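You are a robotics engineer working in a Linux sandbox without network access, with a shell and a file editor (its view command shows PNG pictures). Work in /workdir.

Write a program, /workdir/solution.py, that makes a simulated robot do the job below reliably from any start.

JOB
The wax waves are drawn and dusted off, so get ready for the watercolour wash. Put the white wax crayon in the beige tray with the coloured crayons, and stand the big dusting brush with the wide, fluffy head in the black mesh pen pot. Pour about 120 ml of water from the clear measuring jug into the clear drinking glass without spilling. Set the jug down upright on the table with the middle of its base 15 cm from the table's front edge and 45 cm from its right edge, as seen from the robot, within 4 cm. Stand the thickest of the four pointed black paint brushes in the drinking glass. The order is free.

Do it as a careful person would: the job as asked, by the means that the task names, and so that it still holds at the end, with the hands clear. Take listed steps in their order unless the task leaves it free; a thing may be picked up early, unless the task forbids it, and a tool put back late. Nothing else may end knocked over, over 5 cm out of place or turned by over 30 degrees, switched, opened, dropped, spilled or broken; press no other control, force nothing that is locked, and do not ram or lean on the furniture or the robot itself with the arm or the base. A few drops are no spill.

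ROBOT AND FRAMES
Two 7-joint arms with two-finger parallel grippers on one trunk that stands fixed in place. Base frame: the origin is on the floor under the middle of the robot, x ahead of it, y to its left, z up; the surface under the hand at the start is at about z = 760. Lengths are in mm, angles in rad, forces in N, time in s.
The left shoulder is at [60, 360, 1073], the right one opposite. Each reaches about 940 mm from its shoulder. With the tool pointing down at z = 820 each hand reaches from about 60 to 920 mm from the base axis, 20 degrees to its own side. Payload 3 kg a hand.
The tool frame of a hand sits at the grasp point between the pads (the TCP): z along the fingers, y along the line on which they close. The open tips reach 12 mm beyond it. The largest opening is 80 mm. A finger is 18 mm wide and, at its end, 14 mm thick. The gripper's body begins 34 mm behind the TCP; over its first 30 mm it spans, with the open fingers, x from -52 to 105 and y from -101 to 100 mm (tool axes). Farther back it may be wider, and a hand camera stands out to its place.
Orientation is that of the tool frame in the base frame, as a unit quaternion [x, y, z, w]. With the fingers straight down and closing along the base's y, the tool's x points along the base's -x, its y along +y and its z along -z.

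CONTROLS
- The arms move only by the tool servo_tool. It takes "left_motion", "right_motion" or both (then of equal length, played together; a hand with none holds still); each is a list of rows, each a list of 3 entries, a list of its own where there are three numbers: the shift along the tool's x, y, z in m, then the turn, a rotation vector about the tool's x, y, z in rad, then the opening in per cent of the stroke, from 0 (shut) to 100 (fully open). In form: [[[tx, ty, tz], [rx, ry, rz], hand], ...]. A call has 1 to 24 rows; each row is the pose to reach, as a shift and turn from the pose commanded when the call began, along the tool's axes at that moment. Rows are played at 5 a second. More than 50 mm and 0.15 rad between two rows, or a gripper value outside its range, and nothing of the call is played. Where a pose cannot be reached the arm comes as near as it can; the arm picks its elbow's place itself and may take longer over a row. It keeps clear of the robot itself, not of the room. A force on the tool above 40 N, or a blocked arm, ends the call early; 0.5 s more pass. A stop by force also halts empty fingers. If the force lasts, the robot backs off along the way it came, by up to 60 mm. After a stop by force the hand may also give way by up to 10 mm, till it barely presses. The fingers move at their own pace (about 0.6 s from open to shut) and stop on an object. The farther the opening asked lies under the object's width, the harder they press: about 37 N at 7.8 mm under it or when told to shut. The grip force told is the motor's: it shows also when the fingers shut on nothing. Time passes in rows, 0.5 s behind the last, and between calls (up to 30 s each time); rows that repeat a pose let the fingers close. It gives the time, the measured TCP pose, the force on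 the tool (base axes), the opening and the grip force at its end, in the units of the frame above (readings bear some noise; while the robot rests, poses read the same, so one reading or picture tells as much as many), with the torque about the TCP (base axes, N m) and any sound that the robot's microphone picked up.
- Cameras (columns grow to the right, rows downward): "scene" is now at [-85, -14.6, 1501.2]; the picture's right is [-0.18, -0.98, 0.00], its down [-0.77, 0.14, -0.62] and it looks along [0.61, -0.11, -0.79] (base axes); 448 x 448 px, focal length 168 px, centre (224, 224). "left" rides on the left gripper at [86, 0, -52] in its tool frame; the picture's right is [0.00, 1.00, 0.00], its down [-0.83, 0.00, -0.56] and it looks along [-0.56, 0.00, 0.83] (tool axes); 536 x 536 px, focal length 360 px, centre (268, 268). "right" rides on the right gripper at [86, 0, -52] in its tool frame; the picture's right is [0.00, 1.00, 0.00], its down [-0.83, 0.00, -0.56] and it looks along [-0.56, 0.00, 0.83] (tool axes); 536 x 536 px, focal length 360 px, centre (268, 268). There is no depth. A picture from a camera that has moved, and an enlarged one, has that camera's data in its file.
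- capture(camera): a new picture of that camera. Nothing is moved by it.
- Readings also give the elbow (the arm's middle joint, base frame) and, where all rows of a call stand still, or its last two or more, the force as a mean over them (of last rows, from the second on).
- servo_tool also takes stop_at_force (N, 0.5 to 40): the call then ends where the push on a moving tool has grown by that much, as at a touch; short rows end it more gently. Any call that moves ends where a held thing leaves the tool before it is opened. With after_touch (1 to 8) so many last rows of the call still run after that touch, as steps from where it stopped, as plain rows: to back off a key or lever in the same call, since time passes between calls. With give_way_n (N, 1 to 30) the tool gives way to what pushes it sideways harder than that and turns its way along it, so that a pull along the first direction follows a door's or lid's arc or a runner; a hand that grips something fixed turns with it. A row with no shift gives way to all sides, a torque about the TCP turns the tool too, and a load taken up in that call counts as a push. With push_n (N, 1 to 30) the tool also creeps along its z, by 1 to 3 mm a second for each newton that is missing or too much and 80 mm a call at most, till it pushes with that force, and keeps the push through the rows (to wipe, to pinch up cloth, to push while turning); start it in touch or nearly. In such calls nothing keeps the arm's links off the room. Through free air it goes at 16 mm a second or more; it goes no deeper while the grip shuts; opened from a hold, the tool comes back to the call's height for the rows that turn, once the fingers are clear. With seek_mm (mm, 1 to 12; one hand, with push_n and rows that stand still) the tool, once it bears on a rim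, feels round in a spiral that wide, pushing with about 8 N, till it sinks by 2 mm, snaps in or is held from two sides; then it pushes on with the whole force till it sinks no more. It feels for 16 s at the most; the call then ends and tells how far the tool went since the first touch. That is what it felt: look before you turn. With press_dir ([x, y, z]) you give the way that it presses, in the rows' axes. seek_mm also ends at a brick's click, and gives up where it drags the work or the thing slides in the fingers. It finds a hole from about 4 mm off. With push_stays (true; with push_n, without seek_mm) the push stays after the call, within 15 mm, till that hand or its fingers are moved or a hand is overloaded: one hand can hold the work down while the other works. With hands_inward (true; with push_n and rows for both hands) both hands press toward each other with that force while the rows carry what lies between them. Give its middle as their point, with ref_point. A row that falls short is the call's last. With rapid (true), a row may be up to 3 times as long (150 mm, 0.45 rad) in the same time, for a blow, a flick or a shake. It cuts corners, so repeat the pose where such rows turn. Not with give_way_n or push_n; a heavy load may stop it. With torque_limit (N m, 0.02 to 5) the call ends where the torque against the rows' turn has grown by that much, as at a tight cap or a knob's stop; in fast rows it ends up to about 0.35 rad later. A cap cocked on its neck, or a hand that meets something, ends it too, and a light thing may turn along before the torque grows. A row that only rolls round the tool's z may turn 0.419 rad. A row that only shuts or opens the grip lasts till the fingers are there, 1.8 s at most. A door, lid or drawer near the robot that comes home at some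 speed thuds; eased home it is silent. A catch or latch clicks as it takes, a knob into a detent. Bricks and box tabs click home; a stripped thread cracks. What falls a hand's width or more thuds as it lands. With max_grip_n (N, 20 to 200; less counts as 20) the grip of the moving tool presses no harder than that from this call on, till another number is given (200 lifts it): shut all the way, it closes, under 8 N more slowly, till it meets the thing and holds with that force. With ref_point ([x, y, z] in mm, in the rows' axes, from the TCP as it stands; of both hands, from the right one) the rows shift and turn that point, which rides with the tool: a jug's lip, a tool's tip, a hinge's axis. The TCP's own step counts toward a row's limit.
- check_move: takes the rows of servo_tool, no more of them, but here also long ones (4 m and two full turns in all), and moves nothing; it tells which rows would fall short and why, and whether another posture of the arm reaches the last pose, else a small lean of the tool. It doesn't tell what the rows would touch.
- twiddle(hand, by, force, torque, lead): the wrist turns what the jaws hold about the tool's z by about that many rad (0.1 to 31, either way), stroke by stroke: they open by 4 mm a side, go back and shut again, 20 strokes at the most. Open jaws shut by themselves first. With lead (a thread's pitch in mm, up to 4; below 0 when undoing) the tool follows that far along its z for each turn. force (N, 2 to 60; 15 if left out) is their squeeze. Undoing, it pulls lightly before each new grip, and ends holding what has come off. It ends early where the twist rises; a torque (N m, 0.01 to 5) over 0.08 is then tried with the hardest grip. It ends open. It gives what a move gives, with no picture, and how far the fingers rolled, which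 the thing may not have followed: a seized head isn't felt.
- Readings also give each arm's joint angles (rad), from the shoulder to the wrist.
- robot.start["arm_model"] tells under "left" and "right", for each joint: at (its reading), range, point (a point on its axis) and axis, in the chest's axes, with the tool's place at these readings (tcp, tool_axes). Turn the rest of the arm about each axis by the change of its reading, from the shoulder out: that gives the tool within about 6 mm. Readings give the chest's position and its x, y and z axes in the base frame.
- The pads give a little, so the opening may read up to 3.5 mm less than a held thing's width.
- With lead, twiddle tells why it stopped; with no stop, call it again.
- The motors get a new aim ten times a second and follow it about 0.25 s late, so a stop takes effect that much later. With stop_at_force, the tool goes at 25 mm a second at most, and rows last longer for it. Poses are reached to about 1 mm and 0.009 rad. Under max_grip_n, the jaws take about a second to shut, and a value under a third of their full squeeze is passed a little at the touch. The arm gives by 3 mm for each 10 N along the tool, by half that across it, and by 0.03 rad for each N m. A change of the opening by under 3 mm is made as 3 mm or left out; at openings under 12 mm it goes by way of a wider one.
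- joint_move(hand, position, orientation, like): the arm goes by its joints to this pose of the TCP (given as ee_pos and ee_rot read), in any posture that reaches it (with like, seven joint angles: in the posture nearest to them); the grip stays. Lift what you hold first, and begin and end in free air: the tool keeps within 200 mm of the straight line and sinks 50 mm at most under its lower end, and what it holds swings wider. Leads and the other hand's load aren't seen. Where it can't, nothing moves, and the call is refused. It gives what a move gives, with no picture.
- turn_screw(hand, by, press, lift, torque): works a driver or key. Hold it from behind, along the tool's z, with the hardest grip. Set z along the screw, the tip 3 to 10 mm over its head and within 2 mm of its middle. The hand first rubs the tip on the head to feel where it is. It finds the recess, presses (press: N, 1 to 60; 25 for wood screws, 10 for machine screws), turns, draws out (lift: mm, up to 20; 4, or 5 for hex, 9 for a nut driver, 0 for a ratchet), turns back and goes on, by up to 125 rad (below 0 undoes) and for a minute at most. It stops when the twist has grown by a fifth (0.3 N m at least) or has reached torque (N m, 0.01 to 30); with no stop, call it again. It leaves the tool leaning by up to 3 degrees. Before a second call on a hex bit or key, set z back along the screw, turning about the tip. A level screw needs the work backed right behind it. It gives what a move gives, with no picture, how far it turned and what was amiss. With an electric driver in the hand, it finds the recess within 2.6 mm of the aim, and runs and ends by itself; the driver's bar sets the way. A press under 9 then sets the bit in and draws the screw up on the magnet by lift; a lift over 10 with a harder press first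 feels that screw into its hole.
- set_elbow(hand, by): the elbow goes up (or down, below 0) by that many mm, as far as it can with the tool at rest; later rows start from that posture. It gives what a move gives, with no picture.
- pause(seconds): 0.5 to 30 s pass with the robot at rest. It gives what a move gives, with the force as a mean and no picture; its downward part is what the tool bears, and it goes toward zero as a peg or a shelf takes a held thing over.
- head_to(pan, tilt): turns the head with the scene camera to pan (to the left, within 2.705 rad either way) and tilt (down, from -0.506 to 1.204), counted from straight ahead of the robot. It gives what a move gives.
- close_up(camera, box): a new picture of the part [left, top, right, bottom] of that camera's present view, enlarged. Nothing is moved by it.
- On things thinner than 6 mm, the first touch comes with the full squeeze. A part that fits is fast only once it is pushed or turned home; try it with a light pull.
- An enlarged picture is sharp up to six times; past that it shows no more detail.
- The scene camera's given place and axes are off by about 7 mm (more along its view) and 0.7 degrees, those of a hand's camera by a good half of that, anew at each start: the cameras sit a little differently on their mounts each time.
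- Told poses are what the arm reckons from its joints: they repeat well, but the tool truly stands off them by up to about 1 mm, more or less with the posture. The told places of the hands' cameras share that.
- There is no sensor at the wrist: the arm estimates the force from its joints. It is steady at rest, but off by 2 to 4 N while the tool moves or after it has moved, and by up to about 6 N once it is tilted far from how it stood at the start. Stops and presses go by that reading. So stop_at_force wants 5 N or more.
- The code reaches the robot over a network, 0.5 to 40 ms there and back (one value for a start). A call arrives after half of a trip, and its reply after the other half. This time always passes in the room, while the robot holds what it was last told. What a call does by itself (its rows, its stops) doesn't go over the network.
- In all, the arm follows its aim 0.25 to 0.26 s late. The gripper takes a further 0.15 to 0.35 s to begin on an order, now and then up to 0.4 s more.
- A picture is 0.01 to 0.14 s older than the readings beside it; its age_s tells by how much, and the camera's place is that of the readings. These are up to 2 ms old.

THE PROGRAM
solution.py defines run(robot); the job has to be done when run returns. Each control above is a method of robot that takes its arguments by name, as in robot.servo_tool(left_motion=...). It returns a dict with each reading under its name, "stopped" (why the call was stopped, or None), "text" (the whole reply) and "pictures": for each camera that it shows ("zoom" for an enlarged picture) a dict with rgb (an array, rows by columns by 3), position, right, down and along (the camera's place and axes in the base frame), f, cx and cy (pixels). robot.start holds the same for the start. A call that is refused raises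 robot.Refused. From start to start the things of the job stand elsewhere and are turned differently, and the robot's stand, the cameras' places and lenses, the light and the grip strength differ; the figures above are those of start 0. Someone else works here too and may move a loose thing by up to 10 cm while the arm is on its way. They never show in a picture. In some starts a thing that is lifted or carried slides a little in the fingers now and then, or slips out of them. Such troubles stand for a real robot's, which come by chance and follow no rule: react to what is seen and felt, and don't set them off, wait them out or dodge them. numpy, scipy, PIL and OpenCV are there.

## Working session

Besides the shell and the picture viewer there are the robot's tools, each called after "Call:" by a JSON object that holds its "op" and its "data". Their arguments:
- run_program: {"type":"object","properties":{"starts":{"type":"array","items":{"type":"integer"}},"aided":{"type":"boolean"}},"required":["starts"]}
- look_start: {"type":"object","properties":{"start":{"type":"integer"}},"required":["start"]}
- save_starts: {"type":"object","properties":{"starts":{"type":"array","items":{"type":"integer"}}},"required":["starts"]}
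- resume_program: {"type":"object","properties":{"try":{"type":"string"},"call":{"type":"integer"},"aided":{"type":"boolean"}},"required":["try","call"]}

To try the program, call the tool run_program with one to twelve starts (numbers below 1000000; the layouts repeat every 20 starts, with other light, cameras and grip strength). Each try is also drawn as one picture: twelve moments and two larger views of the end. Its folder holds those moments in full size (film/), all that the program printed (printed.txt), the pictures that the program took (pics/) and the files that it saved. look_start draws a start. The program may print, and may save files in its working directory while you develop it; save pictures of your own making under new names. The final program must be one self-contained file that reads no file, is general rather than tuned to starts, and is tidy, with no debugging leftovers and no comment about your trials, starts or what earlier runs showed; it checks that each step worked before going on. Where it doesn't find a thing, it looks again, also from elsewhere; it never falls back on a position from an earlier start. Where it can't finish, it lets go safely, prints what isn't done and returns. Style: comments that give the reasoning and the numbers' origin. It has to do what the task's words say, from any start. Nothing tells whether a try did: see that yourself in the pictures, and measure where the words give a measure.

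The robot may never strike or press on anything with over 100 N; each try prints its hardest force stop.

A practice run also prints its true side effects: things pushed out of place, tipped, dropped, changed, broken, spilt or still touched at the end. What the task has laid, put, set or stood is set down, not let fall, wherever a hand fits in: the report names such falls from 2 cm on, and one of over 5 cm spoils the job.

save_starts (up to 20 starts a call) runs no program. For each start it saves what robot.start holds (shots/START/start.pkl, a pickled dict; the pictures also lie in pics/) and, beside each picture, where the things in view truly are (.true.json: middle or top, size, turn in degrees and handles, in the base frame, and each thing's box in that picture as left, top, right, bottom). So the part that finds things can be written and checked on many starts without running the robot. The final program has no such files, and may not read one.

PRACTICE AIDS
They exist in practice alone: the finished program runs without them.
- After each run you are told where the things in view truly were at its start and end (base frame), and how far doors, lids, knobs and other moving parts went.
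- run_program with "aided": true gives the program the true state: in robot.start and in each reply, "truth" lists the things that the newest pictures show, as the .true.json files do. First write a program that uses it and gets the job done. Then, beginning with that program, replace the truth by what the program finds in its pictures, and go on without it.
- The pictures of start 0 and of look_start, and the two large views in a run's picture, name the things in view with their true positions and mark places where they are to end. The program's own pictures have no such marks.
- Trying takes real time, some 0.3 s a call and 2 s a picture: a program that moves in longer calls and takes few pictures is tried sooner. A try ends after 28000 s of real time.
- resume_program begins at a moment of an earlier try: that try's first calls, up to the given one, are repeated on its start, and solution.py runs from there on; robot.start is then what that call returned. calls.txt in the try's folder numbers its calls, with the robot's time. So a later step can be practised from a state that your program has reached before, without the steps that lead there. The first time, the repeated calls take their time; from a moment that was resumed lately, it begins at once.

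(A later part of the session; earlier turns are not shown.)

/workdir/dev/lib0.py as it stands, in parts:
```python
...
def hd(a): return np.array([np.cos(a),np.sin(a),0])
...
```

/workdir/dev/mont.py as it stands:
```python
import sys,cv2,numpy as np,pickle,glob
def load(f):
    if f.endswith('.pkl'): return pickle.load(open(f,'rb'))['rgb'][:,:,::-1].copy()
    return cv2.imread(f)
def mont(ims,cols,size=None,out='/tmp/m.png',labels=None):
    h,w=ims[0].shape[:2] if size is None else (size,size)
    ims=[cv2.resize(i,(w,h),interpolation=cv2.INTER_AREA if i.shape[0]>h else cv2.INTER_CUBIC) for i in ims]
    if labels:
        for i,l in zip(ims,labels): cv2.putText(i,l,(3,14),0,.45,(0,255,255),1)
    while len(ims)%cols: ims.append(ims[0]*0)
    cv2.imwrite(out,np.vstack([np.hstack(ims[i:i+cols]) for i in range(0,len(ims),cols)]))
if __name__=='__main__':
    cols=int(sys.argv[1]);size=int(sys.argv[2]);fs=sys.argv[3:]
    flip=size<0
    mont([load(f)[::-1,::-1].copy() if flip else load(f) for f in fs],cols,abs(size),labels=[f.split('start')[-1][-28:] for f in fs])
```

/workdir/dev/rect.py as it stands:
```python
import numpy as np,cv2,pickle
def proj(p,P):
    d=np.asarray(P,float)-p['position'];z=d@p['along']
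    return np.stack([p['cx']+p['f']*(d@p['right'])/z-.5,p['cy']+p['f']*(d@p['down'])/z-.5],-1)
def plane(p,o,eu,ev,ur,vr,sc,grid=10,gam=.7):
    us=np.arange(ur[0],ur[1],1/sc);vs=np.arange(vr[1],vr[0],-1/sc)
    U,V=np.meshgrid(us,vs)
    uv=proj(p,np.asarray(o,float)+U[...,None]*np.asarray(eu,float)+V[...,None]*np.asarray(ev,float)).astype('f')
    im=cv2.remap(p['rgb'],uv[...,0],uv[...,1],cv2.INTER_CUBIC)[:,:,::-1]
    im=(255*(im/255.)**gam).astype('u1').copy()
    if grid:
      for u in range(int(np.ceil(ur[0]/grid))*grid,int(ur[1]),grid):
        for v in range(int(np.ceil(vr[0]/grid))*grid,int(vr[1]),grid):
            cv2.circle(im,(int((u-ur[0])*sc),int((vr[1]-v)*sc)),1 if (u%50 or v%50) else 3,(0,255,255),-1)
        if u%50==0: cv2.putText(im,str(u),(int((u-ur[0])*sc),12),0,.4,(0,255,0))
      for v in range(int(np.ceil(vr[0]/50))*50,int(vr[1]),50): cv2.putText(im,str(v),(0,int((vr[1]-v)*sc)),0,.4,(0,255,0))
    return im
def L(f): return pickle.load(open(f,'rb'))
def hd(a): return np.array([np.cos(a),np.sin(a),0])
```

Call:
{"op": "run_program", "data": {"starts": [24,25,26,27,28,29,30,31,32,34,36,38], "aided": true}}

```text
start 24: the program ran to its end; ended at 41 s after 27 calls; force stops 0; side effects: none; picture: runs/008_start24/film.png
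truly, at the start (base frame, mm): white wax crayon middle [686.0, 55.0, 768.0], turned 93.0 degrees; crayon tray top [346.0, 40.0, 762.0], turned -40.0 degrees; soft dusting brush middle [329.0, 284.0, 770.0], turned -12.0 degrees; pen pot top [475.0, 401.0, 764.0], turned 104.0 degrees; measuring jug middle [430.0, -230.0, 832.0], turned -155.0 degrees; brush glass middle [261.0, -115.0, 806.0], turned 106.0 degrees; front of the craft table top [355.0, 0.0, 760.0], turned -90.0 degrees; thick paint brush middle [537.0, 67.0, 766.0], turned 73.0 degrees; brown paint pan middle [605.0, -227.0, 766.0], turned -101.0 degrees; dark indigo paint pan middle [608.0, -211.0, 766.0], turned -101.0 degrees; dark green paint pan middle [640.0, -232.0, 766.0], turned -101.0 degrees; pen pot middle [475.0, 401.0, 809.0], turned 104.0 degrees; mixing flap middle [568.0, -171.0, 771.0], turned to 180.0 degrees (shut 0.0, open 180.0); pink paint pan middle [611.0, -195.0, 766.0], turned -101.0 degrees; red paint pan middle [643.0, -212.0, 766.0], turned -101.0 degrees; olive pan of lemon paint middle [647.0, -195.0, 766.0], turned -101.0 degrees
truly, at the end (base frame, mm): white wax crayon middle [686.0, 55.0, 768.0], turned 93.0 degrees; crayon tray top [346.0, 40.0, 762.0], turned -40.0 degrees; soft dusting brush middle [329.0, 284.0, 770.0], turned -12.0 degrees; pen pot top [475.0, 401.0, 764.0], turned 104.0 degrees; measuring jug middle [430.0, -230.0, 832.0], turned -155.0 degrees; brush glass middle [261.0, -115.0, 806.0], turned 106.0 degrees; front of the craft table top [355.0, 0.0, 760.0], turned -90.0 degrees; thick paint brush middle [537.0, 67.0, 766.0], turned 73.0 degrees; brush glass top [261.0, -115.0, 772.0], turned 106.0 degrees; pen pot middle [475.0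, 401.0, 809.0], turned 104.0 degrees; mixing flap middle [568.0, -171.0, 771.0], turned to 180.0 degrees (shut 0.0, open 180.0); brown paint pan middle [605.0, -227.0, 766.0], turned -101.0 degrees; dark indigo paint pan middle [608.0, -211.0, 766.0], turned -101.0 degrees; pink paint pan middle [611.0, -195.0, 766.0], turned -101.0 degrees; practice card middle [610.0, 390.0, 760.0], turned -86.0 degrees; orange pan of yellow paint middle [615.0, -172.0, 766.0], turned -101.0 degrees
truly, parts that move: mixing flap turns from 0 (shut) to 180 (open) degrees: 180 at the start, 180 to 180 on the way, 180 at the end; heat tool switch slides from 0 (shut) to 12 (open) mm: 0 at the start, 0 to 0 on the way, 0 at the end
times 1.7 0.9 27.7 67.9 01:15:18

start 25: the program ran to its end; ended at 37 s after 27 calls; force stops 0; side effects: none; picture: runs/008_start25/film.png
truly, at the start (base frame, mm): white wax crayon middle [786.0, 5.0, 768.0], turned 93.0 degrees; crayon tray top [447.0, 237.0, 762.0], turned 66.0 degrees; soft dusting brush middle [362.0, 15.0, 770.0], turned 104.0 degrees; pen pot top [590.0, 240.0, 764.0], turned -90.0 degrees; measuring jug middle [413.0, -336.0, 832.0], turned -39.0 degrees; brush glass middle [481.0, -13.0, 806.0], turned 151.0 degrees; front of the craft table top [455.0, -50.0, 760.0], turned -90.0 degrees; thick paint brush middle [603.0, -34.0, 766.0], turned 75.0 degrees; pen pot middle [590.0, 240.0, 809.0], turned -90.0 degrees; mixing flap middle [668.0, -221.0, 771.0], turned to 180.0 degrees (shut 0.0, open 180.0); pink paint pan middle [711.0, -245.0, 766.0], turned -101.0 degrees; dark indigo paint pan middle [708.0, -261.0, 766.0], turned -101.0 degrees; orange pan of yellow paint middle [715.0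, -223.0, 766.0], turned -101.0 degrees; brown paint pan middle [705.0, -277.0, 766.0], turned -101.0 degrees; dark violet paint pan middle [719.0, -204.0, 766.0], turned -101.0 degrees; crimson paint pan middle [723.0, -183.0, 766.0], turned -101.0 degrees
truly, at the end (base frame, mm): white wax crayon middle [786.0, 5.0, 768.0], turned 93.0 degrees; crayon tray top [447.0, 237.0, 762.0], turned 66.0 degrees; soft dusting brush middle [362.0, 15.0, 770.0], turned 104.0 degrees; pen pot top [590.0, 240.0, 764.0], turned -90.0 degrees; measuring jug middle [413.0, -336.0, 832.0], turned -39.0 degrees; brush glass middle [481.0, -13.0, 806.0], turned 151.0 degrees; front of the craft table top [455.0, -50.0, 760.0], turned -90.0 degrees; thick paint brush middle [603.0, -34.0, 766.0], turned 75.0 degrees; pen pot middle [590.0, 240.0, 809.0], turned -90.0 degrees; crayon tray middle [447.0, 237.0, 769.0], turned 66.0 degrees; green wax crayon middle [440.0, 220.0, 766.0], turned 156.0 degrees; blue wax crayon middle [435.0, 210.0, 766.0], turned 158.0 degrees; red wax crayon middle [431.0, 199.0, 766.0], turned 156.0 degrees; orange wax crayon middle [426.0, 189.0, 766.0], turned 158.0 degrees; yellow wax crayon middle [421.0, 178.0, 766.0], turned 156.0 degrees; mixing flap middle [668.0, -221.0, 771.0], turned to 180.0 degrees (shut 0.0, open 180.0)
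truly, parts that move: mixing flap turns from 0 (shut) to 180 (open) degrees: 180 at the start, 180 to 180 on the way, 180 at the end
SHORT left (np.float64(47.19467754461146), np.float64(0.005398193015582829)) t: 28.1
left_ee_pos: [644.4, 19.4, 1010.5]
left_ee_rot: [-0.002, 0.955, -0.001, -0.295]
left_ft_force: [2.1, 0.0, 0.2]
left_wrist_torque: [0.0, 0.22, -0.11]
left_opening: 80.0
left_finger_force: 0.0
left_joint angles: [0.374, 1.084, 0.206, 0.515, 0.119, 2.077, 0.553]
left_elbow: [349.1, 228.9, 1150.
times 2.2 1.1 32.3 74.0 01:15:25

start 26: the program ran to its end; ended at 40 s after 27 calls; force stops 0; side effects: none; picture: runs/008_start26/film.png
truly, at the start (base frame, mm): white wax crayon middle [736.0, 55.0, 768.0], turned 93.0 degrees; crayon tray top [471.0, 125.0, 762.0], turned 80.0 degrees; soft dusting brush middle [310.0, 237.0, 770.0], turned 73.0 degrees; pen pot top [540.0, 290.0, 764.0], turned -90.0 degrees; measuring jug middle [476.0, -374.0, 832.0], turned 6.0 degrees; brush glass middle [491.0, -71.0, 806.0], turned -146.0 degrees; front of the craft table top [405.0, 0.0, 760.0], turned -90.0 degrees; thick paint brush middle [570.0, 99.0, 766.0], turned -90.0 degrees; brown paint pan middle [655.0, -227.0, 766.0], turned -101.0 degrees; dark green paint pan middle [690.0, -232.0, 766.0], turned -101.0 degrees; dark indigo paint pan middle [658.0, -211.0, 766.0], turned -101.0 degrees; red paint pan middle [693.0, -212.0, 766.0], turned -101.0 degrees; pink paint pan middle [661.0, -195.0, 766.0], turned -101.0 degrees; pen pot middle [540.0, 290.0, 809.0], turned -90.0 degrees; mixing flap middle [618.0, -171.0, 771.0], turned to 180.0 degrees (shut 0.0, open 180.0); olive pan of lemon paint middle [697.0, -196.0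, 766.0], turned -101.0 degrees
truly, at the end (base frame, mm): white wax crayon middle [736.0, 55.0, 768.0], turned 93.0 degrees; crayon tray top [471.0, 125.0, 762.0], turned 80.0 degrees; soft dusting brush middle [310.0, 237.0, 770.0], turned 73.0 degrees; pen pot top [540.0, 290.0, 764.0], turned -90.0 degrees; measuring jug middle [476.0, -374.0, 832.0], turned 6.0 degrees; brush glass middle [491.0, -71.0, 806.0], turned -146.0 degrees; front of the craft table top [405.0, 0.0, 760.0], turned -90.0 degrees; thick paint brush middle [570.0, 99.0, 766.0], turned -90.0 degrees; pen pot middle [540.0, 290.0, 809.0], turned -90.0 degrees; roll of paper tape middle [595.0, -510.0, 766.0], turned -90.0 degrees; brown paint pan middle [655.0, -227.0, 766.0], turned -101.0 degrees; practice card middle [660.0, 390.0, 760.0], turned -86.0 degrees; dark indigo paint pan middle [658.0, -211.0, 766.0], turned -101.0 degrees; mixing flap middle [618.0, -171.0, 771.0], turned to 180.0 degrees (shut 0.0, open 180.0); dark green paint pan middle [690.0, -232.0, 766.0], turned -101.0 degrees; pink paint pan middle [661.0, -195.0, 766.0], turned -101.0 degrees
truly, parts that move: mixing flap turns from 0 (shut) to 180 (open) degrees: 180 at the start, 180 to 180 on the way, 180 at the end; heat tool switch slides from 0 (shut) to 12 (open) mm: 0 at the start, 0 to 0 on the way, 0 at the end
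times 2.2 1.1 33.2 74.5 01:16:02

start 27: the program ran to its end; ended at 36 s after 27 calls; force stops 0; side effects: none; picture: runs/008_start27/film.png
truly, at the start (base frame, mm): white wax crayon middle [736.0, 155.0, 768.0], turned 93.0 degrees; crayon tray top [468.0, 276.0, 762.0], turned -99.0 degrees; soft dusting brush middle [297.0, 120.0, 770.0], turned -84.0 degrees; pen pot top [529.0, 434.0, 764.0], turned 86.0 degrees; measuring jug middle [384.0, -183.0, 832.0], turned 170.0 degrees; brush glass middle [443.0, 85.0, 806.0], turned -166.0 degrees; front of the craft table top [405.0, 100.0, 760.0], turned -90.0 degrees; thick paint brush middle [569.0, 70.0, 766.0], turned -105.0 degrees; green wax crayon middle [471.0, 294.0, 766.0], turned -9.0 degrees; crayon tray middle [468.0, 276.0, 769.0], turned -99.0 degrees; blue wax crayon middle [473.0, 305.0, 766.0], turned -8.0 degrees; red wax crayon middle [474.0, 316.0, 766.0], turned -9.0 degrees; orange wax crayon middle [476.0, 328.0, 766.0], turned -8.0 degrees; yellow wax crayon middle [478.0, 339.0, 766.0], turned -9.0 degrees; pen pot middle [529.0, 434.0, 809.0], turned 86.0 degrees; mixing flap middle [618.0, -71.0, 771.0], turned to 180.0 degrees (shut 0.0, open 180.0)
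truly, at the end (base frame, mm): white wax crayon middle [736.0, 155.0, 768.0], turned 93.0 degrees; crayon tray top [468.0, 276.0, 762.0], turned -99.0 degrees; soft dusting brush middle [297.0, 120.0, 770.0], turned -84.0 degrees; pen pot top [529.0, 434.0, 764.0], turned 86.0 degrees; measuring jug middle [384.0, -183.0, 832.0], turned 170.0 degrees; brush glass middle [443.0, 85.0, 806.0], turned -166.0 degrees; front of the craft table top [405.0, 100.0, 760.0], turned -90.0 degrees; thick paint brush middle [569.0, 70.0, 766.0], turned -105.0 degrees; pen pot middle [529.0, 434.0, 809.0], turned 86.0 degrees; yellow wax crayon middle [478.0, 339.0, 766.0], turned -9.0 degrees; orange wax crayon middle [476.0, 328.0, 766.0], turned -8.0 degrees; red wax crayon middle [474.0, 316.0, 766.0], turned -9.0 degrees; blue wax crayon middle [473.0, 305.0, 766.0], turned -8.0 degrees; green wax crayon middle [471.0, 294.0, 766.0], turned -9.0 degrees; crayon tray middle [468.0, 276.0, 769.0], turned -99.0 degrees; mixing flap middle [618.0, -71.0, 771.0], turned to 180.0 degrees (shut 0.0, open 180.0)
truly, parts that move: mixing flap turns from 0 (shut) to 180 (open) degrees: 180 at the start, 180 to 180 on the way, 180 at the end; heat tool switch slides from 0 (shut) to 12 (open) mm: 0 at the start, 0 to 0 on the way, 0 at the end; pan clip slides from 0 (shut) to 1 (open) mm: -0.1 at the start, -0.1 to -0.1 on the way, -0.1 at the end
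times 3.9 1.5 32.5 64.9 01:16:37

start 28: the program ran to its end; ended at 38 s after 27 calls; force stops 0; side effects: none; picture: runs/008_start28/film.png
truly, at the start (base frame, mm): white wax crayon middle [736.0, 5.0, 768.0], turned 93.0 degrees; crayon tray top [358.0, 276.0, 762.0], turned 104.0 degrees; soft dusting brush middle [297.0, 52.0, 770.0], turned 87.0 degrees; pen pot top [538.0, 339.0, 764.0], turned -175.0 degrees; measuring jug middle [379.0, -410.0, 832.0], turned 85.0 degrees; brush glass middle [432.0, -79.0, 806.0], turned 32.0 degrees; front of the craft table top [405.0, -50.0, 760.0], turned -90.0 degrees; thick paint brush middle [541.0, -125.0, 766.0], turned -75.0 degrees; fine paint brush middle [672.0, 174.0, 763.0], turned 4.0 degrees; thin paint brush middle [692.0, 165.0, 764.0], turned 7.0 degrees; medium paint brush middle [701.0, 184.0, 765.0], turned 0.0 degrees; narrow brush towel middle [711.0, 178.0, 760.0], its own corners [[596.0, 216.0, 760.0], [598.0, 136.0, 760.0], [827.0, 141.0, 762.0], [825.0, 220.0, 761.0]], 100% lying open; pen pot middle [538.0, 339.0, 809.0], turned -175.0 degrees; mixing flap middle [618.0, -221.0, 771.0], turned to 180.0 degrees (shut 0.0, open 180.0); left-edge tape strip middle [736.0, 49.0, 764.0], turned -166.0 degrees; practice card middle [660.0, 340.0, 760.0], turned -86.0 degrees
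truly, at the end (base frame, mm): white wax crayon middle [736.0, 5.0, 768.0], turned 93.0 degrees; crayon tray top [358.0, 276.0, 762.0], turned 104.0 degrees; soft dusting brush middle [297.0, 52.0, 770.0], turned 87.0 degrees; pen pot top [538.0, 339.0, 764.0], turned -175.0 degrees; measuring jug middle [379.0, -410.0, 832.0], turned 85.0 degrees; brush glass middle [432.0, -79.0, 806.0], turned 32.0 degrees; front of the craft table top [405.0, -50.0, 760.0], turned -90.0 degrees; thick paint brush middle [541.0, -125.0, 766.0], turned -75.0 degrees; pen pot middle [538.0, 339.0, 809.0], turned -175.0 degrees; crayon tray middle [358.0, 276.0, 769.0], turned 104.0 degrees; green wax crayon middle [363.0, 259.0, 766.0], turned -166.0 degrees; blue wax crayon middle [365.0, 247.0, 766.0], turned -164.0 degrees; red wax crayon middle [368.0, 236.0, 766.0], turned -166.0 degrees; orange wax crayon middle [371.0, 225.0, 766.0], turned -164.0 degrees; yellow wax crayon middle [374.0, 214.0, 766.0], turned -166.0 degrees; flat greeting card middle [640.0, 480.0, 760.0], turned -93.0 degrees
truly, parts that move: mixing flap turns from 0 (shut) to 180 (open) degrees: 180 at the start, 180 to 180 on the way, 180 at the end; pan clip slides from 0 (shut) to 1 (open) mm: -0.1 at the start, -0.1 to -0.1 on the way, -0.1 at the end
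SHORT left (np.float64(37.239636472143594), np.float64(0.0046843316332552155)) t: 28.7
left_ee_pos: [585.0, -88.8, 1009.7]
left_ee_rot: [-0.002, 0.956, 0.001, -0.293]
left_ft_force: [2.5, 3.2, 0.5]
left_wrist_torque: [-0.28, 0.19, 0.32]
left_opening: 79.9
left_finger_force: 0.1
left_joint angles: [0.531, 1.115, 0.22, 0.471, 0.182, 2.035, 0.724]
left_elbow: [325.9, 183.2, 1140.
SHORT left (np.float64(3.7999999999999963), np.float64(0.005999982000097243)) t: 33.7
left_ee_pos: [447.0, 398.8, 1098.0]
left_ee_rot: [-0.001, 1.0, -0.002, 0.002]
left_ft_force: [1.4, -0.3, -0.6]
left_wrist_torque: [0.07, 0.02, 0.2]
left_opening: 79.9
left_finger_force: 0.1
left_joint angles: [0.01, -0.517, -0.101, 2.512, -0.051, 1.141, -0.054]
left_elbow: [-24.9, 368.9, 138
times 2.9 1.4 35.7 78.8 01:16:09

start 29: the program ran to its end; ended at 38 s after 27 calls; force stops 0; side effects: none; picture: runs/008_start29/film.png
truly, at the start (base frame, mm): white wax crayon middle [736.0, 155.0, 768.0], turned 93.0 degrees; crayon tray top [415.0, 419.0, 762.0], turned 87.0 degrees; soft dusting brush middle [330.0, 180.0, 770.0], turned -90.0 degrees; pen pot top [531.0, 349.0, 764.0], turned 96.0 degrees; measuring jug middle [488.0, -207.0, 832.0], turned 44.0 degrees; brush glass middle [411.0, 65.0, 806.0], turned 18.0 degrees; front of the craft table top [405.0, 100.0, 760.0], turned -90.0 degrees; thick paint brush middle [552.0, 49.0, 766.0], turned 81.0 degrees; brush glass top [411.0, 65.0, 772.0], turned 18.0 degrees; pen pot middle [531.0, 349.0, 809.0], turned 96.0 degrees; yellow wax crayon middle [412.0, 355.0, 766.0], turned 177.0 degrees; orange wax crayon middle [413.0, 366.0, 766.0], turned 178.0 degrees; red wax crayon middle [413.0, 378.0, 766.0], turned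 177.0 degrees; blue wax crayon middle [414.0, 389.0, 766.0], turned 178.0 degrees; green wax crayon middle [414.0, 401.0, 766.0], turned 177.0 degrees; crayon tray middle [415.0, 419.0, 769.0], turned 87.0 degrees
truly, at the end (base frame, mm): white wax crayon middle [736.0, 155.0, 768.0], turned 93.0 degrees; crayon tray top [415.0, 419.0, 762.0], turned 87.0 degrees; soft dusting brush middle [330.0, 180.0, 770.0], turned -90.0 degrees; measuring jug middle [488.0, -207.0, 832.0], turned 44.0 degrees; brush glass middle [411.0, 65.0, 806.0], turned 18.0 degrees; front of the craft table top [405.0, 100.0, 760.0], turned -90.0 degrees; thick paint brush middle [552.0, 49.0, 766.0], turned 81.0 degrees; pen pot middle [531.0, 349.0, 809.0], turned 96.0 degrees; green wax crayon middle [414.0, 401.0, 766.0], turned 177.0 degrees; blue wax crayon middle [414.0, 389.0, 766.0], turned 178.0 degrees; red wax crayon middle [413.0, 378.0, 766.0], turned 177.0 degrees; orange wax crayon middle [413.0, 366.0, 766.0], turned 178.0 degrees; crayon tray middle [415.0, 419.0, 769.0], turned 87.0 degrees; yellow wax crayon middle [412.0, 355.0, 766.0], turned 177.0 degrees; brown paint pan middle [655.0, -127.0, 766.0], turned -101.0 degrees; mixing flap middle [618.0, -71.0, 771.0], turned to 180.0 degrees (shut 0.0, open 180.0)
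truly, parts that move: mixing flap turns from 0 (shut) to 180 (open) degrees: 180 at the start, 180 to 180 on the way, 180 at the end; heat tool switch slides from 0 (shut) to 12 (open) mm: 0 at the start, 0 to 0 on the way, 0 at the end; pan clip slides from 0 (shut) to 1 (open) mm: -0.1 at the start, -0.1 to -0.1 on the way, -0.1 at the end
times 1.8 1.0 31.8 74.1 01:15:24

start 30: the program ran to its end; ended at 37 s after 27 calls; force stops 0; side effects: none; picture: runs/008_start30/film.png
truly, at the start (base frame, mm): white wax crayon middle [786.0, 155.0, 768.0], turned 93.0 degrees; crayon tray top [460.0, 413.0, 762.0], turned 109.0 degrees; soft dusting brush middle [386.0, 35.0, 770.0], turned -94.0 degrees; pen pot top [590.0, 390.0, 764.0], turned -90.0 degrees; measuring jug middle [527.0, -132.0, 832.0], turned 88.0 degrees; brush glass middle [543.0, 170.0, 806.0], turned 17.0 degrees; front of the craft table top [455.0, 100.0, 760.0], turned -90.0 degrees; thick paint brush middle [620.0, 199.0, 766.0], turned -90.0 degrees; brush glass top [543.0, 170.0, 772.0], turned 17.0 degrees; pen pot middle [590.0, 390.0, 809.0], turned -90.0 degrees; mixing flap middle [668.0, -71.0, 771.0], turned to 180.0 degrees (shut 0.0, open 180.0); yellow wax crayon middle [481.0, 353.0, 766.0], turned -161.0 degrees; orange wax crayon middle [477.0, 363.0, 766.0], turned -160.0 degrees; red wax crayon middle [474.0, 374.0, 766.0], turned -161.0 degrees; blue wax crayon middle [470.0, 385.0, 766.0], turned -160.0 degrees; green wax crayon middle [466.0, 396.0, 766.0], turned -161.0 degrees
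truly, at the end (base frame, mm): white wax crayon middle [786.0, 155.0, 768.0], turned 93.0 degrees; crayon tray top [460.0, 413.0, 762.0], turned 109.0 degrees; soft dusting brush middle [386.0, 35.0, 770.0], turned -94.0 degrees; pen pot top [590.0, 390.0, 764.0], turned -90.0 degrees; measuring jug middle [527.0, -132.0, 832.0], turned 88.0 degrees; brush glass middle [543.0, 170.0, 806.0], turned 17.0 degrees; front of the craft table top [455.0, 100.0, 760.0], turned -90.0 degrees; thick paint brush middle [620.0, 199.0, 766.0], turned -90.0 degrees; brush glass top [543.0, 170.0, 772.0], turned 17.0 degrees; pen pot middle [590.0, 390.0, 809.0], turned -90.0 degrees; green wax crayon middle [466.0, 396.0, 766.0], turned -161.0 degrees; blue wax crayon middle [470.0, 385.0, 766.0], turned -160.0 degrees; red wax crayon middle [474.0, 374.0, 766.0], turned -161.0 degrees; crayon tray middle [460.0, 413.0, 769.0], turned 109.0 degrees; orange wax crayon middle [477.0, 363.0, 766.0], turned -160.0 degrees; yellow wax crayon middle [481.0, 353.0, 766.0], turned -161.0 degrees
truly, parts that move: mixing flap turns from 0 (shut) to 180 (open) degrees: 180 at the start, 180 to 180 on the way, 180 at the end
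times 3.8 1.2 31.3 64.8 01:16:38

start 31: the program ran to its end; ended at 38 s after 27 calls; force stops 0; side effects: none; picture: runs/008_start31/film.png
truly, at the start (base frame, mm): white wax crayon middle [836.0, 55.0, 768.0], turned 93.0 degrees; crayon tray top [439.0, 293.0, 762.0], turned -91.0 degrees; soft dusting brush middle [394.0, -22.0, 770.0], turned 87.0 degrees; pen pot top [642.0, 315.0, 764.0], turned 92.0 degrees; measuring jug middle [564.0, -222.0, 832.0], turned 94.0 degrees; brush glass middle [483.0, -29.0, 806.0], turned -173.0 degrees; front of the craft table top [505.0, 0.0, 760.0], turned -90.0 degrees; thick paint brush middle [670.0, 99.0, 766.0], turned -90.0 degrees; pen pot middle [642.0, 315.0, 809.0], turned 92.0 degrees; crayon tray middle [439.0, 293.0, 769.0], turned -91.0 degrees; green wax crayon middle [439.0, 311.0, 766.0], turned -1.0 degrees; blue wax crayon middle [440.0, 322.0, 766.0], turned 0.0 degrees; red wax crayon middle [440.0, 334.0, 766.0], turned -1.0 degrees; orange wax crayon middle [440.0, 345.0, 766.0], turned 0.0 degrees; yellow wax crayon middle [440.0, 357.0, 766.0], turned -1.0 degrees; fine paint brush middle [772.0, 223.0, 763.0], turned 4.0 degrees
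truly, at the end (base frame, mm): white wax crayon middle [836.0, 55.0, 768.0], turned 93.0 degrees; crayon tray top [439.0, 293.0, 762.0], turned -91.0 degrees; soft dusting brush middle [394.0, -22.0, 770.0], turned 87.0 degrees; pen pot top [642.0, 315.0, 764.0], turned 92.0 degrees; measuring jug middle [564.0, -222.0, 832.0], turned 94.0 degrees; brush glass middle [483.0, -29.0, 806.0], turned -173.0 degrees; front of the craft table top [505.0, 0.0, 760.0], turned -90.0 degrees; thick paint brush middle [670.0, 99.0, 766.0], turned -90.0 degrees; yellow wax crayon middle [440.0, 357.0, 766.0], turned -1.0 degrees; orange wax crayon middle [440.0, 345.0, 766.0], turned 0.0 degrees; red wax crayon middle [440.0, 334.0, 766.0], turned -1.0 degrees; blue wax crayon middle [440.0, 322.0, 766.0], turned 0.0 degrees; green wax crayon middle [439.0, 311.0, 766.0], turned -1.0 degrees; crayon tray middle [439.0, 293.0, 769.0], turned -91.0 degrees; mixing flap middle [718.0, -171.0, 771.0], turned to 180.0 degrees (shut 0.0, open 180.0); pen pot middle [642.0, 315.0, 809.0], turned 92.0 degrees
truly, parts that move: mixing flap turns from 0 (shut) to 180 (open) degrees: 180 at the start, 180 to 180 on the way, 180 at the end
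SHORT left (np.float64(91.8539935270819), np.float64(0.0038637502610110266)) t: 27.2
left_ee_pos: [698.8, 185.9, 1016.4]
left_ee_rot: [-0.001, 0.956, 0.0, -0.292]
left_ft_force: [-0.7, 0.7, 0.2]
left_wrist_torque: [0.01, -0.08, -0.03]
left_opening: 79.9
left_finger_force: 0.1
left_joint angles: [0.204, 1.094, 0.047, 0.457, 0.11, 2.169, 0.276]
left_elbow: [370.9, 291.0, 1145.
SHORT left (np.float64(93.18444076132023), np.float64(0.3112538859769948)) t: 29.8
left_ee_pos: [745.5, 125.3, 1009.0]
left_ee_rot: [0.0, 0.988, 0.002, -0.155]
left_ft_force: [-0.8, 0.3, 0.1]
left_wrist_torque: [-0.15, -0.03, -0.05]
left_opening: 79.9
left_finger_force: 0.0
left_joint angles: [0.293, 1.14, 0.037, 0.382, 0.061, 1.918, 0.325]
left_elbow: [367.3, 264.1, 1130.
times 2.0 0.9 31.2 73.0 01:15:24

start 32: the program ran to its end; ended at 39 s after 27 calls; force stops 0; side effects: none; picture: runs/008_start32/film.png
truly, at the start (base frame, mm): white wax crayon middle [786.0, 205.0, 768.0], turned 93.0 degrees; crayon tray top [471.0, 340.0, 762.0], turned 99.0 degrees; soft dusting brush middle [349.0, 228.0, 770.0], turned 82.0 degrees; pen pot top [590.0, 440.0, 764.0], turned -90.0 degrees; measuring jug middle [478.0, -57.0, 832.0], turned 64.0 degrees; brush glass middle [449.0, 116.0, 806.0], turned -101.0 degrees; front of the craft table top [455.0, 150.0, 760.0], turned -90.0 degrees; thick paint brush middle [628.0, 209.0, 766.0], turned -85.0 degrees; mixing flap middle [668.0, -21.0, 771.0], turned to 180.0 degrees (shut 0.0, open 180.0); pen pot middle [590.0, 440.0, 809.0], turned -90.0 degrees; crayon tray middle [471.0, 340.0, 769.0], turned 99.0 degrees; green wax crayon middle [474.0, 322.0, 766.0], turned -171.0 degrees; blue wax crayon middle [476.0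, 311.0, 766.0], turned -170.0 degrees; pink paint pan middle [711.0, -45.0, 766.0], turned -101.0 degrees; orange pan of yellow paint middle [715.0, -23.0, 766.0], turned -101.0 degrees; dark indigo paint pan middle [708.0, -61.0, 766.0], turned -101.0 degrees
truly, at the end (base frame, mm): white wax crayon middle [786.0, 205.0, 768.0], turned 93.0 degrees; crayon tray top [471.0, 340.0, 762.0], turned 99.0 degrees; soft dusting brush middle [349.0, 228.0, 770.0], turned 82.0 degrees; pen pot top [590.0, 440.0, 764.0], turned -90.0 degrees; measuring jug middle [478.0, -57.0, 832.0], turned 64.0 degrees; brush glass middle [449.0, 116.0, 806.0], turned -101.0 degrees; front of the craft table top [455.0, 150.0, 760.0], turned -90.0 degrees; thick paint brush middle [628.0, 209.0, 766.0], turned -85.0 degrees; brush glass top [449.0, 116.0, 772.0], turned -101.0 degrees; pen pot middle [590.0, 440.0, 809.0], turned -90.0 degrees; crayon tray middle [471.0, 340.0, 769.0], turned 99.0 degrees; green wax crayon middle [474.0, 322.0, 766.0], turned -171.0 degrees; blue wax crayon middle [476.0, 311.0, 766.0], turned -170.0 degrees; red wax crayon middle [477.0, 299.0, 766.0], turned -171.0 degrees; orange wax crayon middle [479.0, 288.0, 766.0], turned -170.0 degrees; yellow wax crayon middle [481.0, 277.0, 766.0], turned -171.0 degrees
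truly, parts that move: mixing flap turns from 0 (shut) to 180 (open) degrees: 180 at the start, 180 to 180 on the way, 180 at the end; heat tool switch slides from 0 (shut) to 12 (open) mm: 0 at the start, 0 to 0 on the way, 0 at the end
times 2.5 1.3 34.6 75.2 01:16:03

start 34: the program ran to its end; ended at 37 s after 27 calls; force stops 0; side effects: none; picture: runs/008_start34/film.png
truly, at the start (base frame, mm): white wax crayon middle [836.0, 205.0, 768.0], turned 93.0 degrees; crayon tray top [565.0, 284.0, 762.0], turned 15.0 degrees; soft dusting brush middle [423.0, -16.0, 770.0], turned 91.0 degrees; pen pot top [640.0, 440.0, 764.0], turned -90.0 degrees; measuring jug middle [603.0, 3.0, 832.0], turned -168.0 degrees; brush glass middle [404.0, 158.0, 806.0], turned 14.0 degrees; front of the craft table top [505.0, 150.0, 760.0], turned -90.0 degrees; thick paint brush middle [670.0, 249.0, 766.0], turned -90.0 degrees; mixing flap middle [718.0, -21.0, 771.0], turned to 180.0 degrees (shut 0.0, open 180.0); yellow wax crayon middle [503.0, 267.0, 766.0], turned 105.0 degrees; orange wax crayon middle [514.0, 270.0, 766.0], turned 107.0 degrees; red wax crayon middle [525.0, 273.0, 766.0], turned 105.0 degrees; blue wax crayon middle [537.0, 276.0, 766.0], turned 107.0 degrees; brown paint pan middle [755.0, -77.0, 766.0], turned -101.0 degrees; green wax crayon middle [548.0, 279.0, 766.0], turned 105.0 degrees; dark indigo paint pan middle [758.0, -61.0, 766.0], turned -101.0 degrees
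truly, at the end (base frame, mm): white wax crayon middle [836.0, 205.0, 768.0], turned 93.0 degrees; crayon tray top [565.0, 284.0, 762.0], turned 15.0 degrees; soft dusting brush middle [423.0, -16.0, 770.0], turned 91.0 degrees; pen pot top [640.0, 440.0, 764.0], turned -90.0 degrees; measuring jug middle [603.0, 3.0, 832.0], turned -168.0 degrees; brush glass middle [404.0, 158.0, 806.0], turned 14.0 degrees; front of the craft table top [505.0, 150.0, 760.0], turned -90.0 degrees; thick paint brush middle [670.0, 249.0, 766.0], turned -90.0 degrees; brush glass top [404.0, 158.0, 772.0], turned 14.0 degrees; mixing flap middle [718.0, -21.0, 771.0], turned to 180.0 degrees (shut 0.0, open 180.0); pen pot middle [640.0, 440.0, 809.0], turned -90.0 degrees; yellow wax crayon middle [503.0, 267.0, 766.0], turned 105.0 degrees; orange wax crayon middle [514.0, 270.0, 766.0], turned 107.0 degrees; dark indigo paint pan middle [758.0, -61.0, 766.0], turned -101.0 degrees; pink paint pan middle [761.0, -45.0, 766.0], turned -101.0 degrees; brown paint pan middle [755.0, -77.0, 766.0], turned -101.0 degrees
truly, parts that move: mixing flap turns from 0 (shut) to 180 (open) degrees: 180 at the start, 180 to 180 on the way, 180 at the end
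SHORT right (np.float64(38.492333339130525), np.float64(0.11737178804826634)) t: 36.7
left_ee_pos: [451.0, 399.9, 1098.9]
left_ee_rot: [0.0, 1.0, -0.001, 0.001]
left_ft_force: [4.1, -0.4, -0.7]
left_wrist_torque: [0.14, 0.37, -0.06]
left_opening: 80.0
left_finger_force: 0.0
left_joint angles: [0.01, -0.503, -0.101, 2.498, -0.052, 1.143, -0.056]
left_elbow: [-20.0, 369.0, 1389
times 3.3 1.0 27.0 58.4 01:16:33

start 36: the program ran to its end; ended at 36 s after 27 calls; force stops 0; side effects: none; picture: runs/008_start36/film.png
truly, at the start (base frame, mm): white wax crayon middle [786.0, 5.0, 768.0], turned 93.0 degrees; crayon tray top [381.0, 258.0, 762.0], turned -1.0 degrees; soft dusting brush middle [380.0, 30.0, 770.0], turned -90.0 degrees; pen pot top [586.0, 251.0, 764.0], turned -172.0 degrees; measuring jug middle [534.0, -350.0, 832.0], turned 167.0 degrees; brush glass middle [456.0, -73.0, 806.0], turned -170.0 degrees; front of the craft table top [455.0, -50.0, 760.0], turned -90.0 degrees; thick paint brush middle [592.0, -91.0, 766.0], turned 115.0 degrees; pen pot middle [586.0, 251.0, 809.0], turned -172.0 degrees; crayon tray middle [381.0, 258.0, 769.0], turned -1.0 degrees; green wax crayon middle [363.0, 258.0, 766.0], turned 89.0 degrees; blue wax crayon middle [352.0, 258.0, 766.0], turned 91.0 degrees; red wax crayon middle [340.0, 258.0, 766.0], turned 89.0 degrees; orange wax crayon middle [329.0, 258.0, 766.0], turned 91.0 degrees; fine paint brush middle [722.0, 174.0, 763.0], turned 4.0 degrees; mixing flap middle [668.0, -221.0, 771.0], turned to 180.0 degrees (shut 0.0, open 180.0)
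truly, at the end (base frame, mm): white wax crayon middle [786.0, 5.0, 768.0], turned 93.0 degrees; crayon tray top [381.0, 258.0, 762.0], turned -1.0 degrees; soft dusting brush middle [380.0, 30.0, 770.0], turned -90.0 degrees; pen pot top [586.0, 251.0, 764.0], turned -172.0 degrees; measuring jug middle [534.0, -350.0, 832.0], turned 167.0 degrees; brush glass middle [456.0, -73.0, 806.0], turned -170.0 degrees; front of the craft table top [455.0, -50.0, 760.0], turned -90.0 degrees; thick paint brush middle [592.0, -91.0, 766.0], turned 115.0 degrees; pen pot middle [586.0, 251.0, 809.0], turned -172.0 degrees; crayon tray middle [381.0, 258.0, 769.0], turned -1.0 degrees; green wax crayon middle [363.0, 258.0, 766.0], turned 89.0 degrees; blue wax crayon middle [352.0, 258.0, 766.0], turned 91.0 degrees; red wax crayon middle [340.0, 258.0, 766.0], turned 89.0 degrees; brown paint pan middle [705.0, -277.0, 766.0], turned -101.0 degrees; mixing flap middle [668.0, -221.0, 771.0], turned to 180.0 degrees (shut 0.0, open 180.0); orange wax crayon middle [329.0, 258.0, 766.0], turned 91.0 degrees
truly, parts that move: mixing flap turns from 0 (shut) to 180 (open) degrees: 180 at the start, 180 to 180 on the way, 180 at the end
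SHORT left (np.float64(84.16263472029586), np.float64(0.00704635209412587)) t: 27.6
left_ee_pos: [631.8, -6.0, 1012.3]
left_ee_rot: [0.0, 0.957, 0.002, -0.291]
left_ft_force: [-1.1, 0.6, -0.2]
left_wrist_torque: [-0.14, -0.15, 0.14]
left_opening: 80.0
left_finger_force: 0.1
left_joint angles: [0.438, 1.065, 0.119, 0.538, 0.197, 2.058, 0.569]
left_elbow: [342.3, 216.8, 1153.
SHORT left (np.float64(4.65080638169331), np.float64(0.00916508723466036)) t: 32.2
left_ee_pos: [447.1, 398.1, 1096.9]
left_ee_rot: [-0.002, 1.0, -0.001, 0.004]
left_ft_force: [-1.5, 0.1, -0.3]
left_wrist_torque: [-0.22, -0.23, 0.12]
left_opening: 80.0
left_finger_force: 0.0
left_joint angles: [0.058, -0.52, -0.141, 2.517, -0.075, 1.134, -0.031]
left_elbow: [-25.0, 377.1, 
times 3.8 1.4 32.2 64.2 01:16:36

start 38: the program ran to its end; ended at 40 s after 27 calls; force stops 0; side effects: none; picture: runs/008_start38/film.png
truly, at the start (base frame, mm): white wax crayon middle [786.0, 105.0, 768.0], turned 93.0 degrees; crayon tray top [446.0, 393.0, 762.0], turned 75.0 degrees; soft dusting brush middle [388.0, 110.0, 770.0], turned 94.0 degrees; pen pot top [582.0, 323.0, 764.0], turned -76.0 degrees; measuring jug middle [400.0, -311.0, 832.0], turned 15.0 degrees; brush glass middle [475.0, 12.0, 806.0], turned 113.0 degrees; front of the craft table top [455.0, 50.0, 760.0], turned -90.0 degrees; thick paint brush middle [611.0, 117.0, 766.0], turned 121.0 degrees; mixing flap middle [668.0, -121.0, 771.0], turned to 180.0 degrees (shut 0.0, open 180.0); brown paint pan middle [705.0, -177.0, 766.0], turned -101.0 degrees; yellow wax crayon middle [430.0, 331.0, 766.0], turned 165.0 degrees; dark indigo paint pan middle [708.0, -161.0, 766.0], turned -101.0 degrees; pen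 pot middle [582.0, 323.0, 809.0], turned -76.0 degrees; orange wax crayon middle [433.0, 342.0, 766.0], turned 166.0 degrees; pink paint pan middle [711.0, -145.0, 766.0], turned -101.0 degrees; red wax crayon middle [436.0, 353.0, 766.0], turned 165.0 degrees
truly, at the end (base frame, mm): white wax crayon middle [786.0, 105.0, 768.0], turned 93.0 degrees; crayon tray top [446.0, 393.0, 762.0], turned 75.0 degrees; soft dusting brush middle [388.0, 110.0, 770.0], turned 94.0 degrees; pen pot top [582.0, 323.0, 764.0], turned -76.0 degrees; measuring jug middle [400.0, -311.0, 832.0], turned 15.0 degrees; brush glass middle [475.0, 12.0, 806.0], turned 113.0 degrees; front of the craft table top [455.0, 50.0, 760.0], turned -90.0 degrees; thick paint brush middle [611.0, 117.0, 766.0], turned 121.0 degrees; crayon tray middle [446.0, 393.0, 769.0], turned 75.0 degrees; pen pot middle [582.0, 323.0, 809.0], turned -76.0 degrees; orange wax crayon middle [433.0, 342.0, 766.0], turned 166.0 degrees; yellow wax crayon middle [430.0, 331.0, 766.0], turned 165.0 degrees; roll of paper tape middle [645.0, -460.0, 766.0], turned -90.0 degrees; practice card middle [710.0, 440.0, 760.0], turned -86.0 degrees; fine paint brush middle [722.0, 273.0, 763.0], turned 4.0 degrees
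truly, parts that move: mixing flap turns from 0 (shut) to 180 (open) degrees: 180 at the start, 180 to 180 on the way, 180 at the end; heat tool switch slides from 0 (shut) to 12 (open) mm: 0 at the start, 0 to 0 on the way, 0 at the end
times 2.6 1.0 33.3 73.3 01:16:02
```

```bash
cd /workdir; cd runs/007_start21; python3 ../../dev/mont.py 4 -480 0[0-35-9]*.pkl 1*.pkl
```

```text
(no output)
```

View /tmp/m.png

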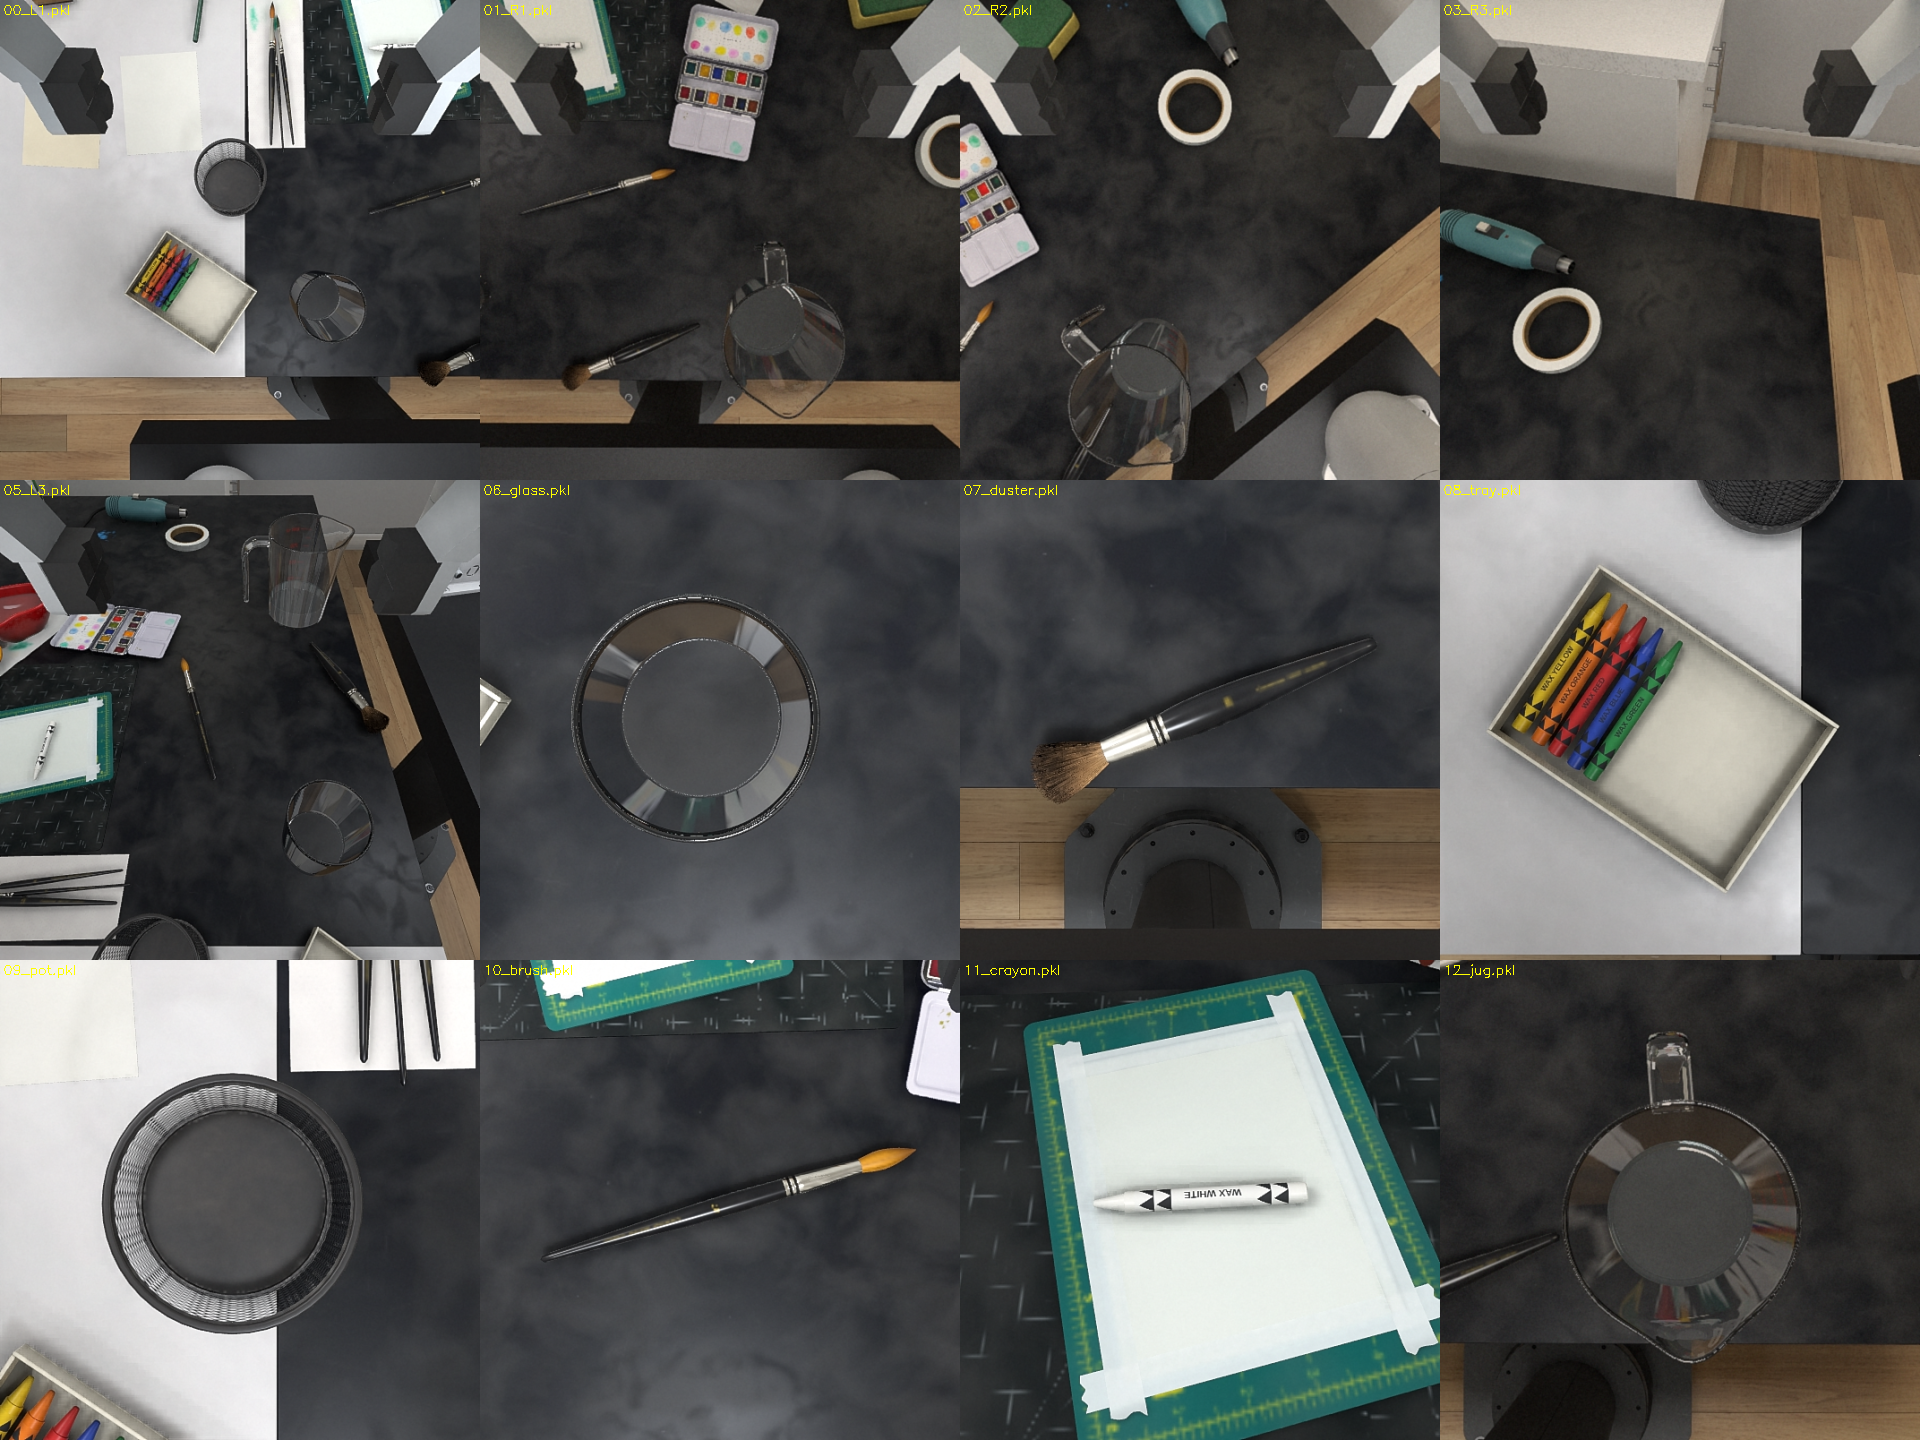

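```bash
cd /workdir
cat > /tmp/a.py <<'E'
import sys;sys.path.insert(0,'dev')
from rect import *
import glob
rows=[]
for tag,name,z,w in (('duster','soft dusting brush',771,22),('brush','thick paint brush',766,12),('crayon','white wax crayon',768,10)):
  for s in (21,24,26):
    p=L(glob.glob(f'runs/00[78]_start{s}/*{tag}.pkl')[0]);t=p['truth'][name];a=np.radians(t['yaw'])
    rows.append(plane(p,t['centre'][:2]+[z],hd(a),hd(a+np.pi/2),(-125,125),(-w,w),6,gam=.8))
r=[]
for tag,name,z in (('glass','brush glass',851),('glass','brush glass',772),('pot','pen pot',856.5)):
    p=L(glob.glob(f'runs/00[78]_start21/*{tag}.pkl')[0]);t=p['truth'][name]
    r.append(plane(p,t['centre'][:2]+[z],hd(0),hd(np.pi/2),(-50,50),(-50,50),5,gam=.8))
rows.append(np.hstack(r))
cv2.imwrite('/tmp/m.png',np.vstack(rows))
E
python3 /tmp/a.py
```

```text
(no output)
```

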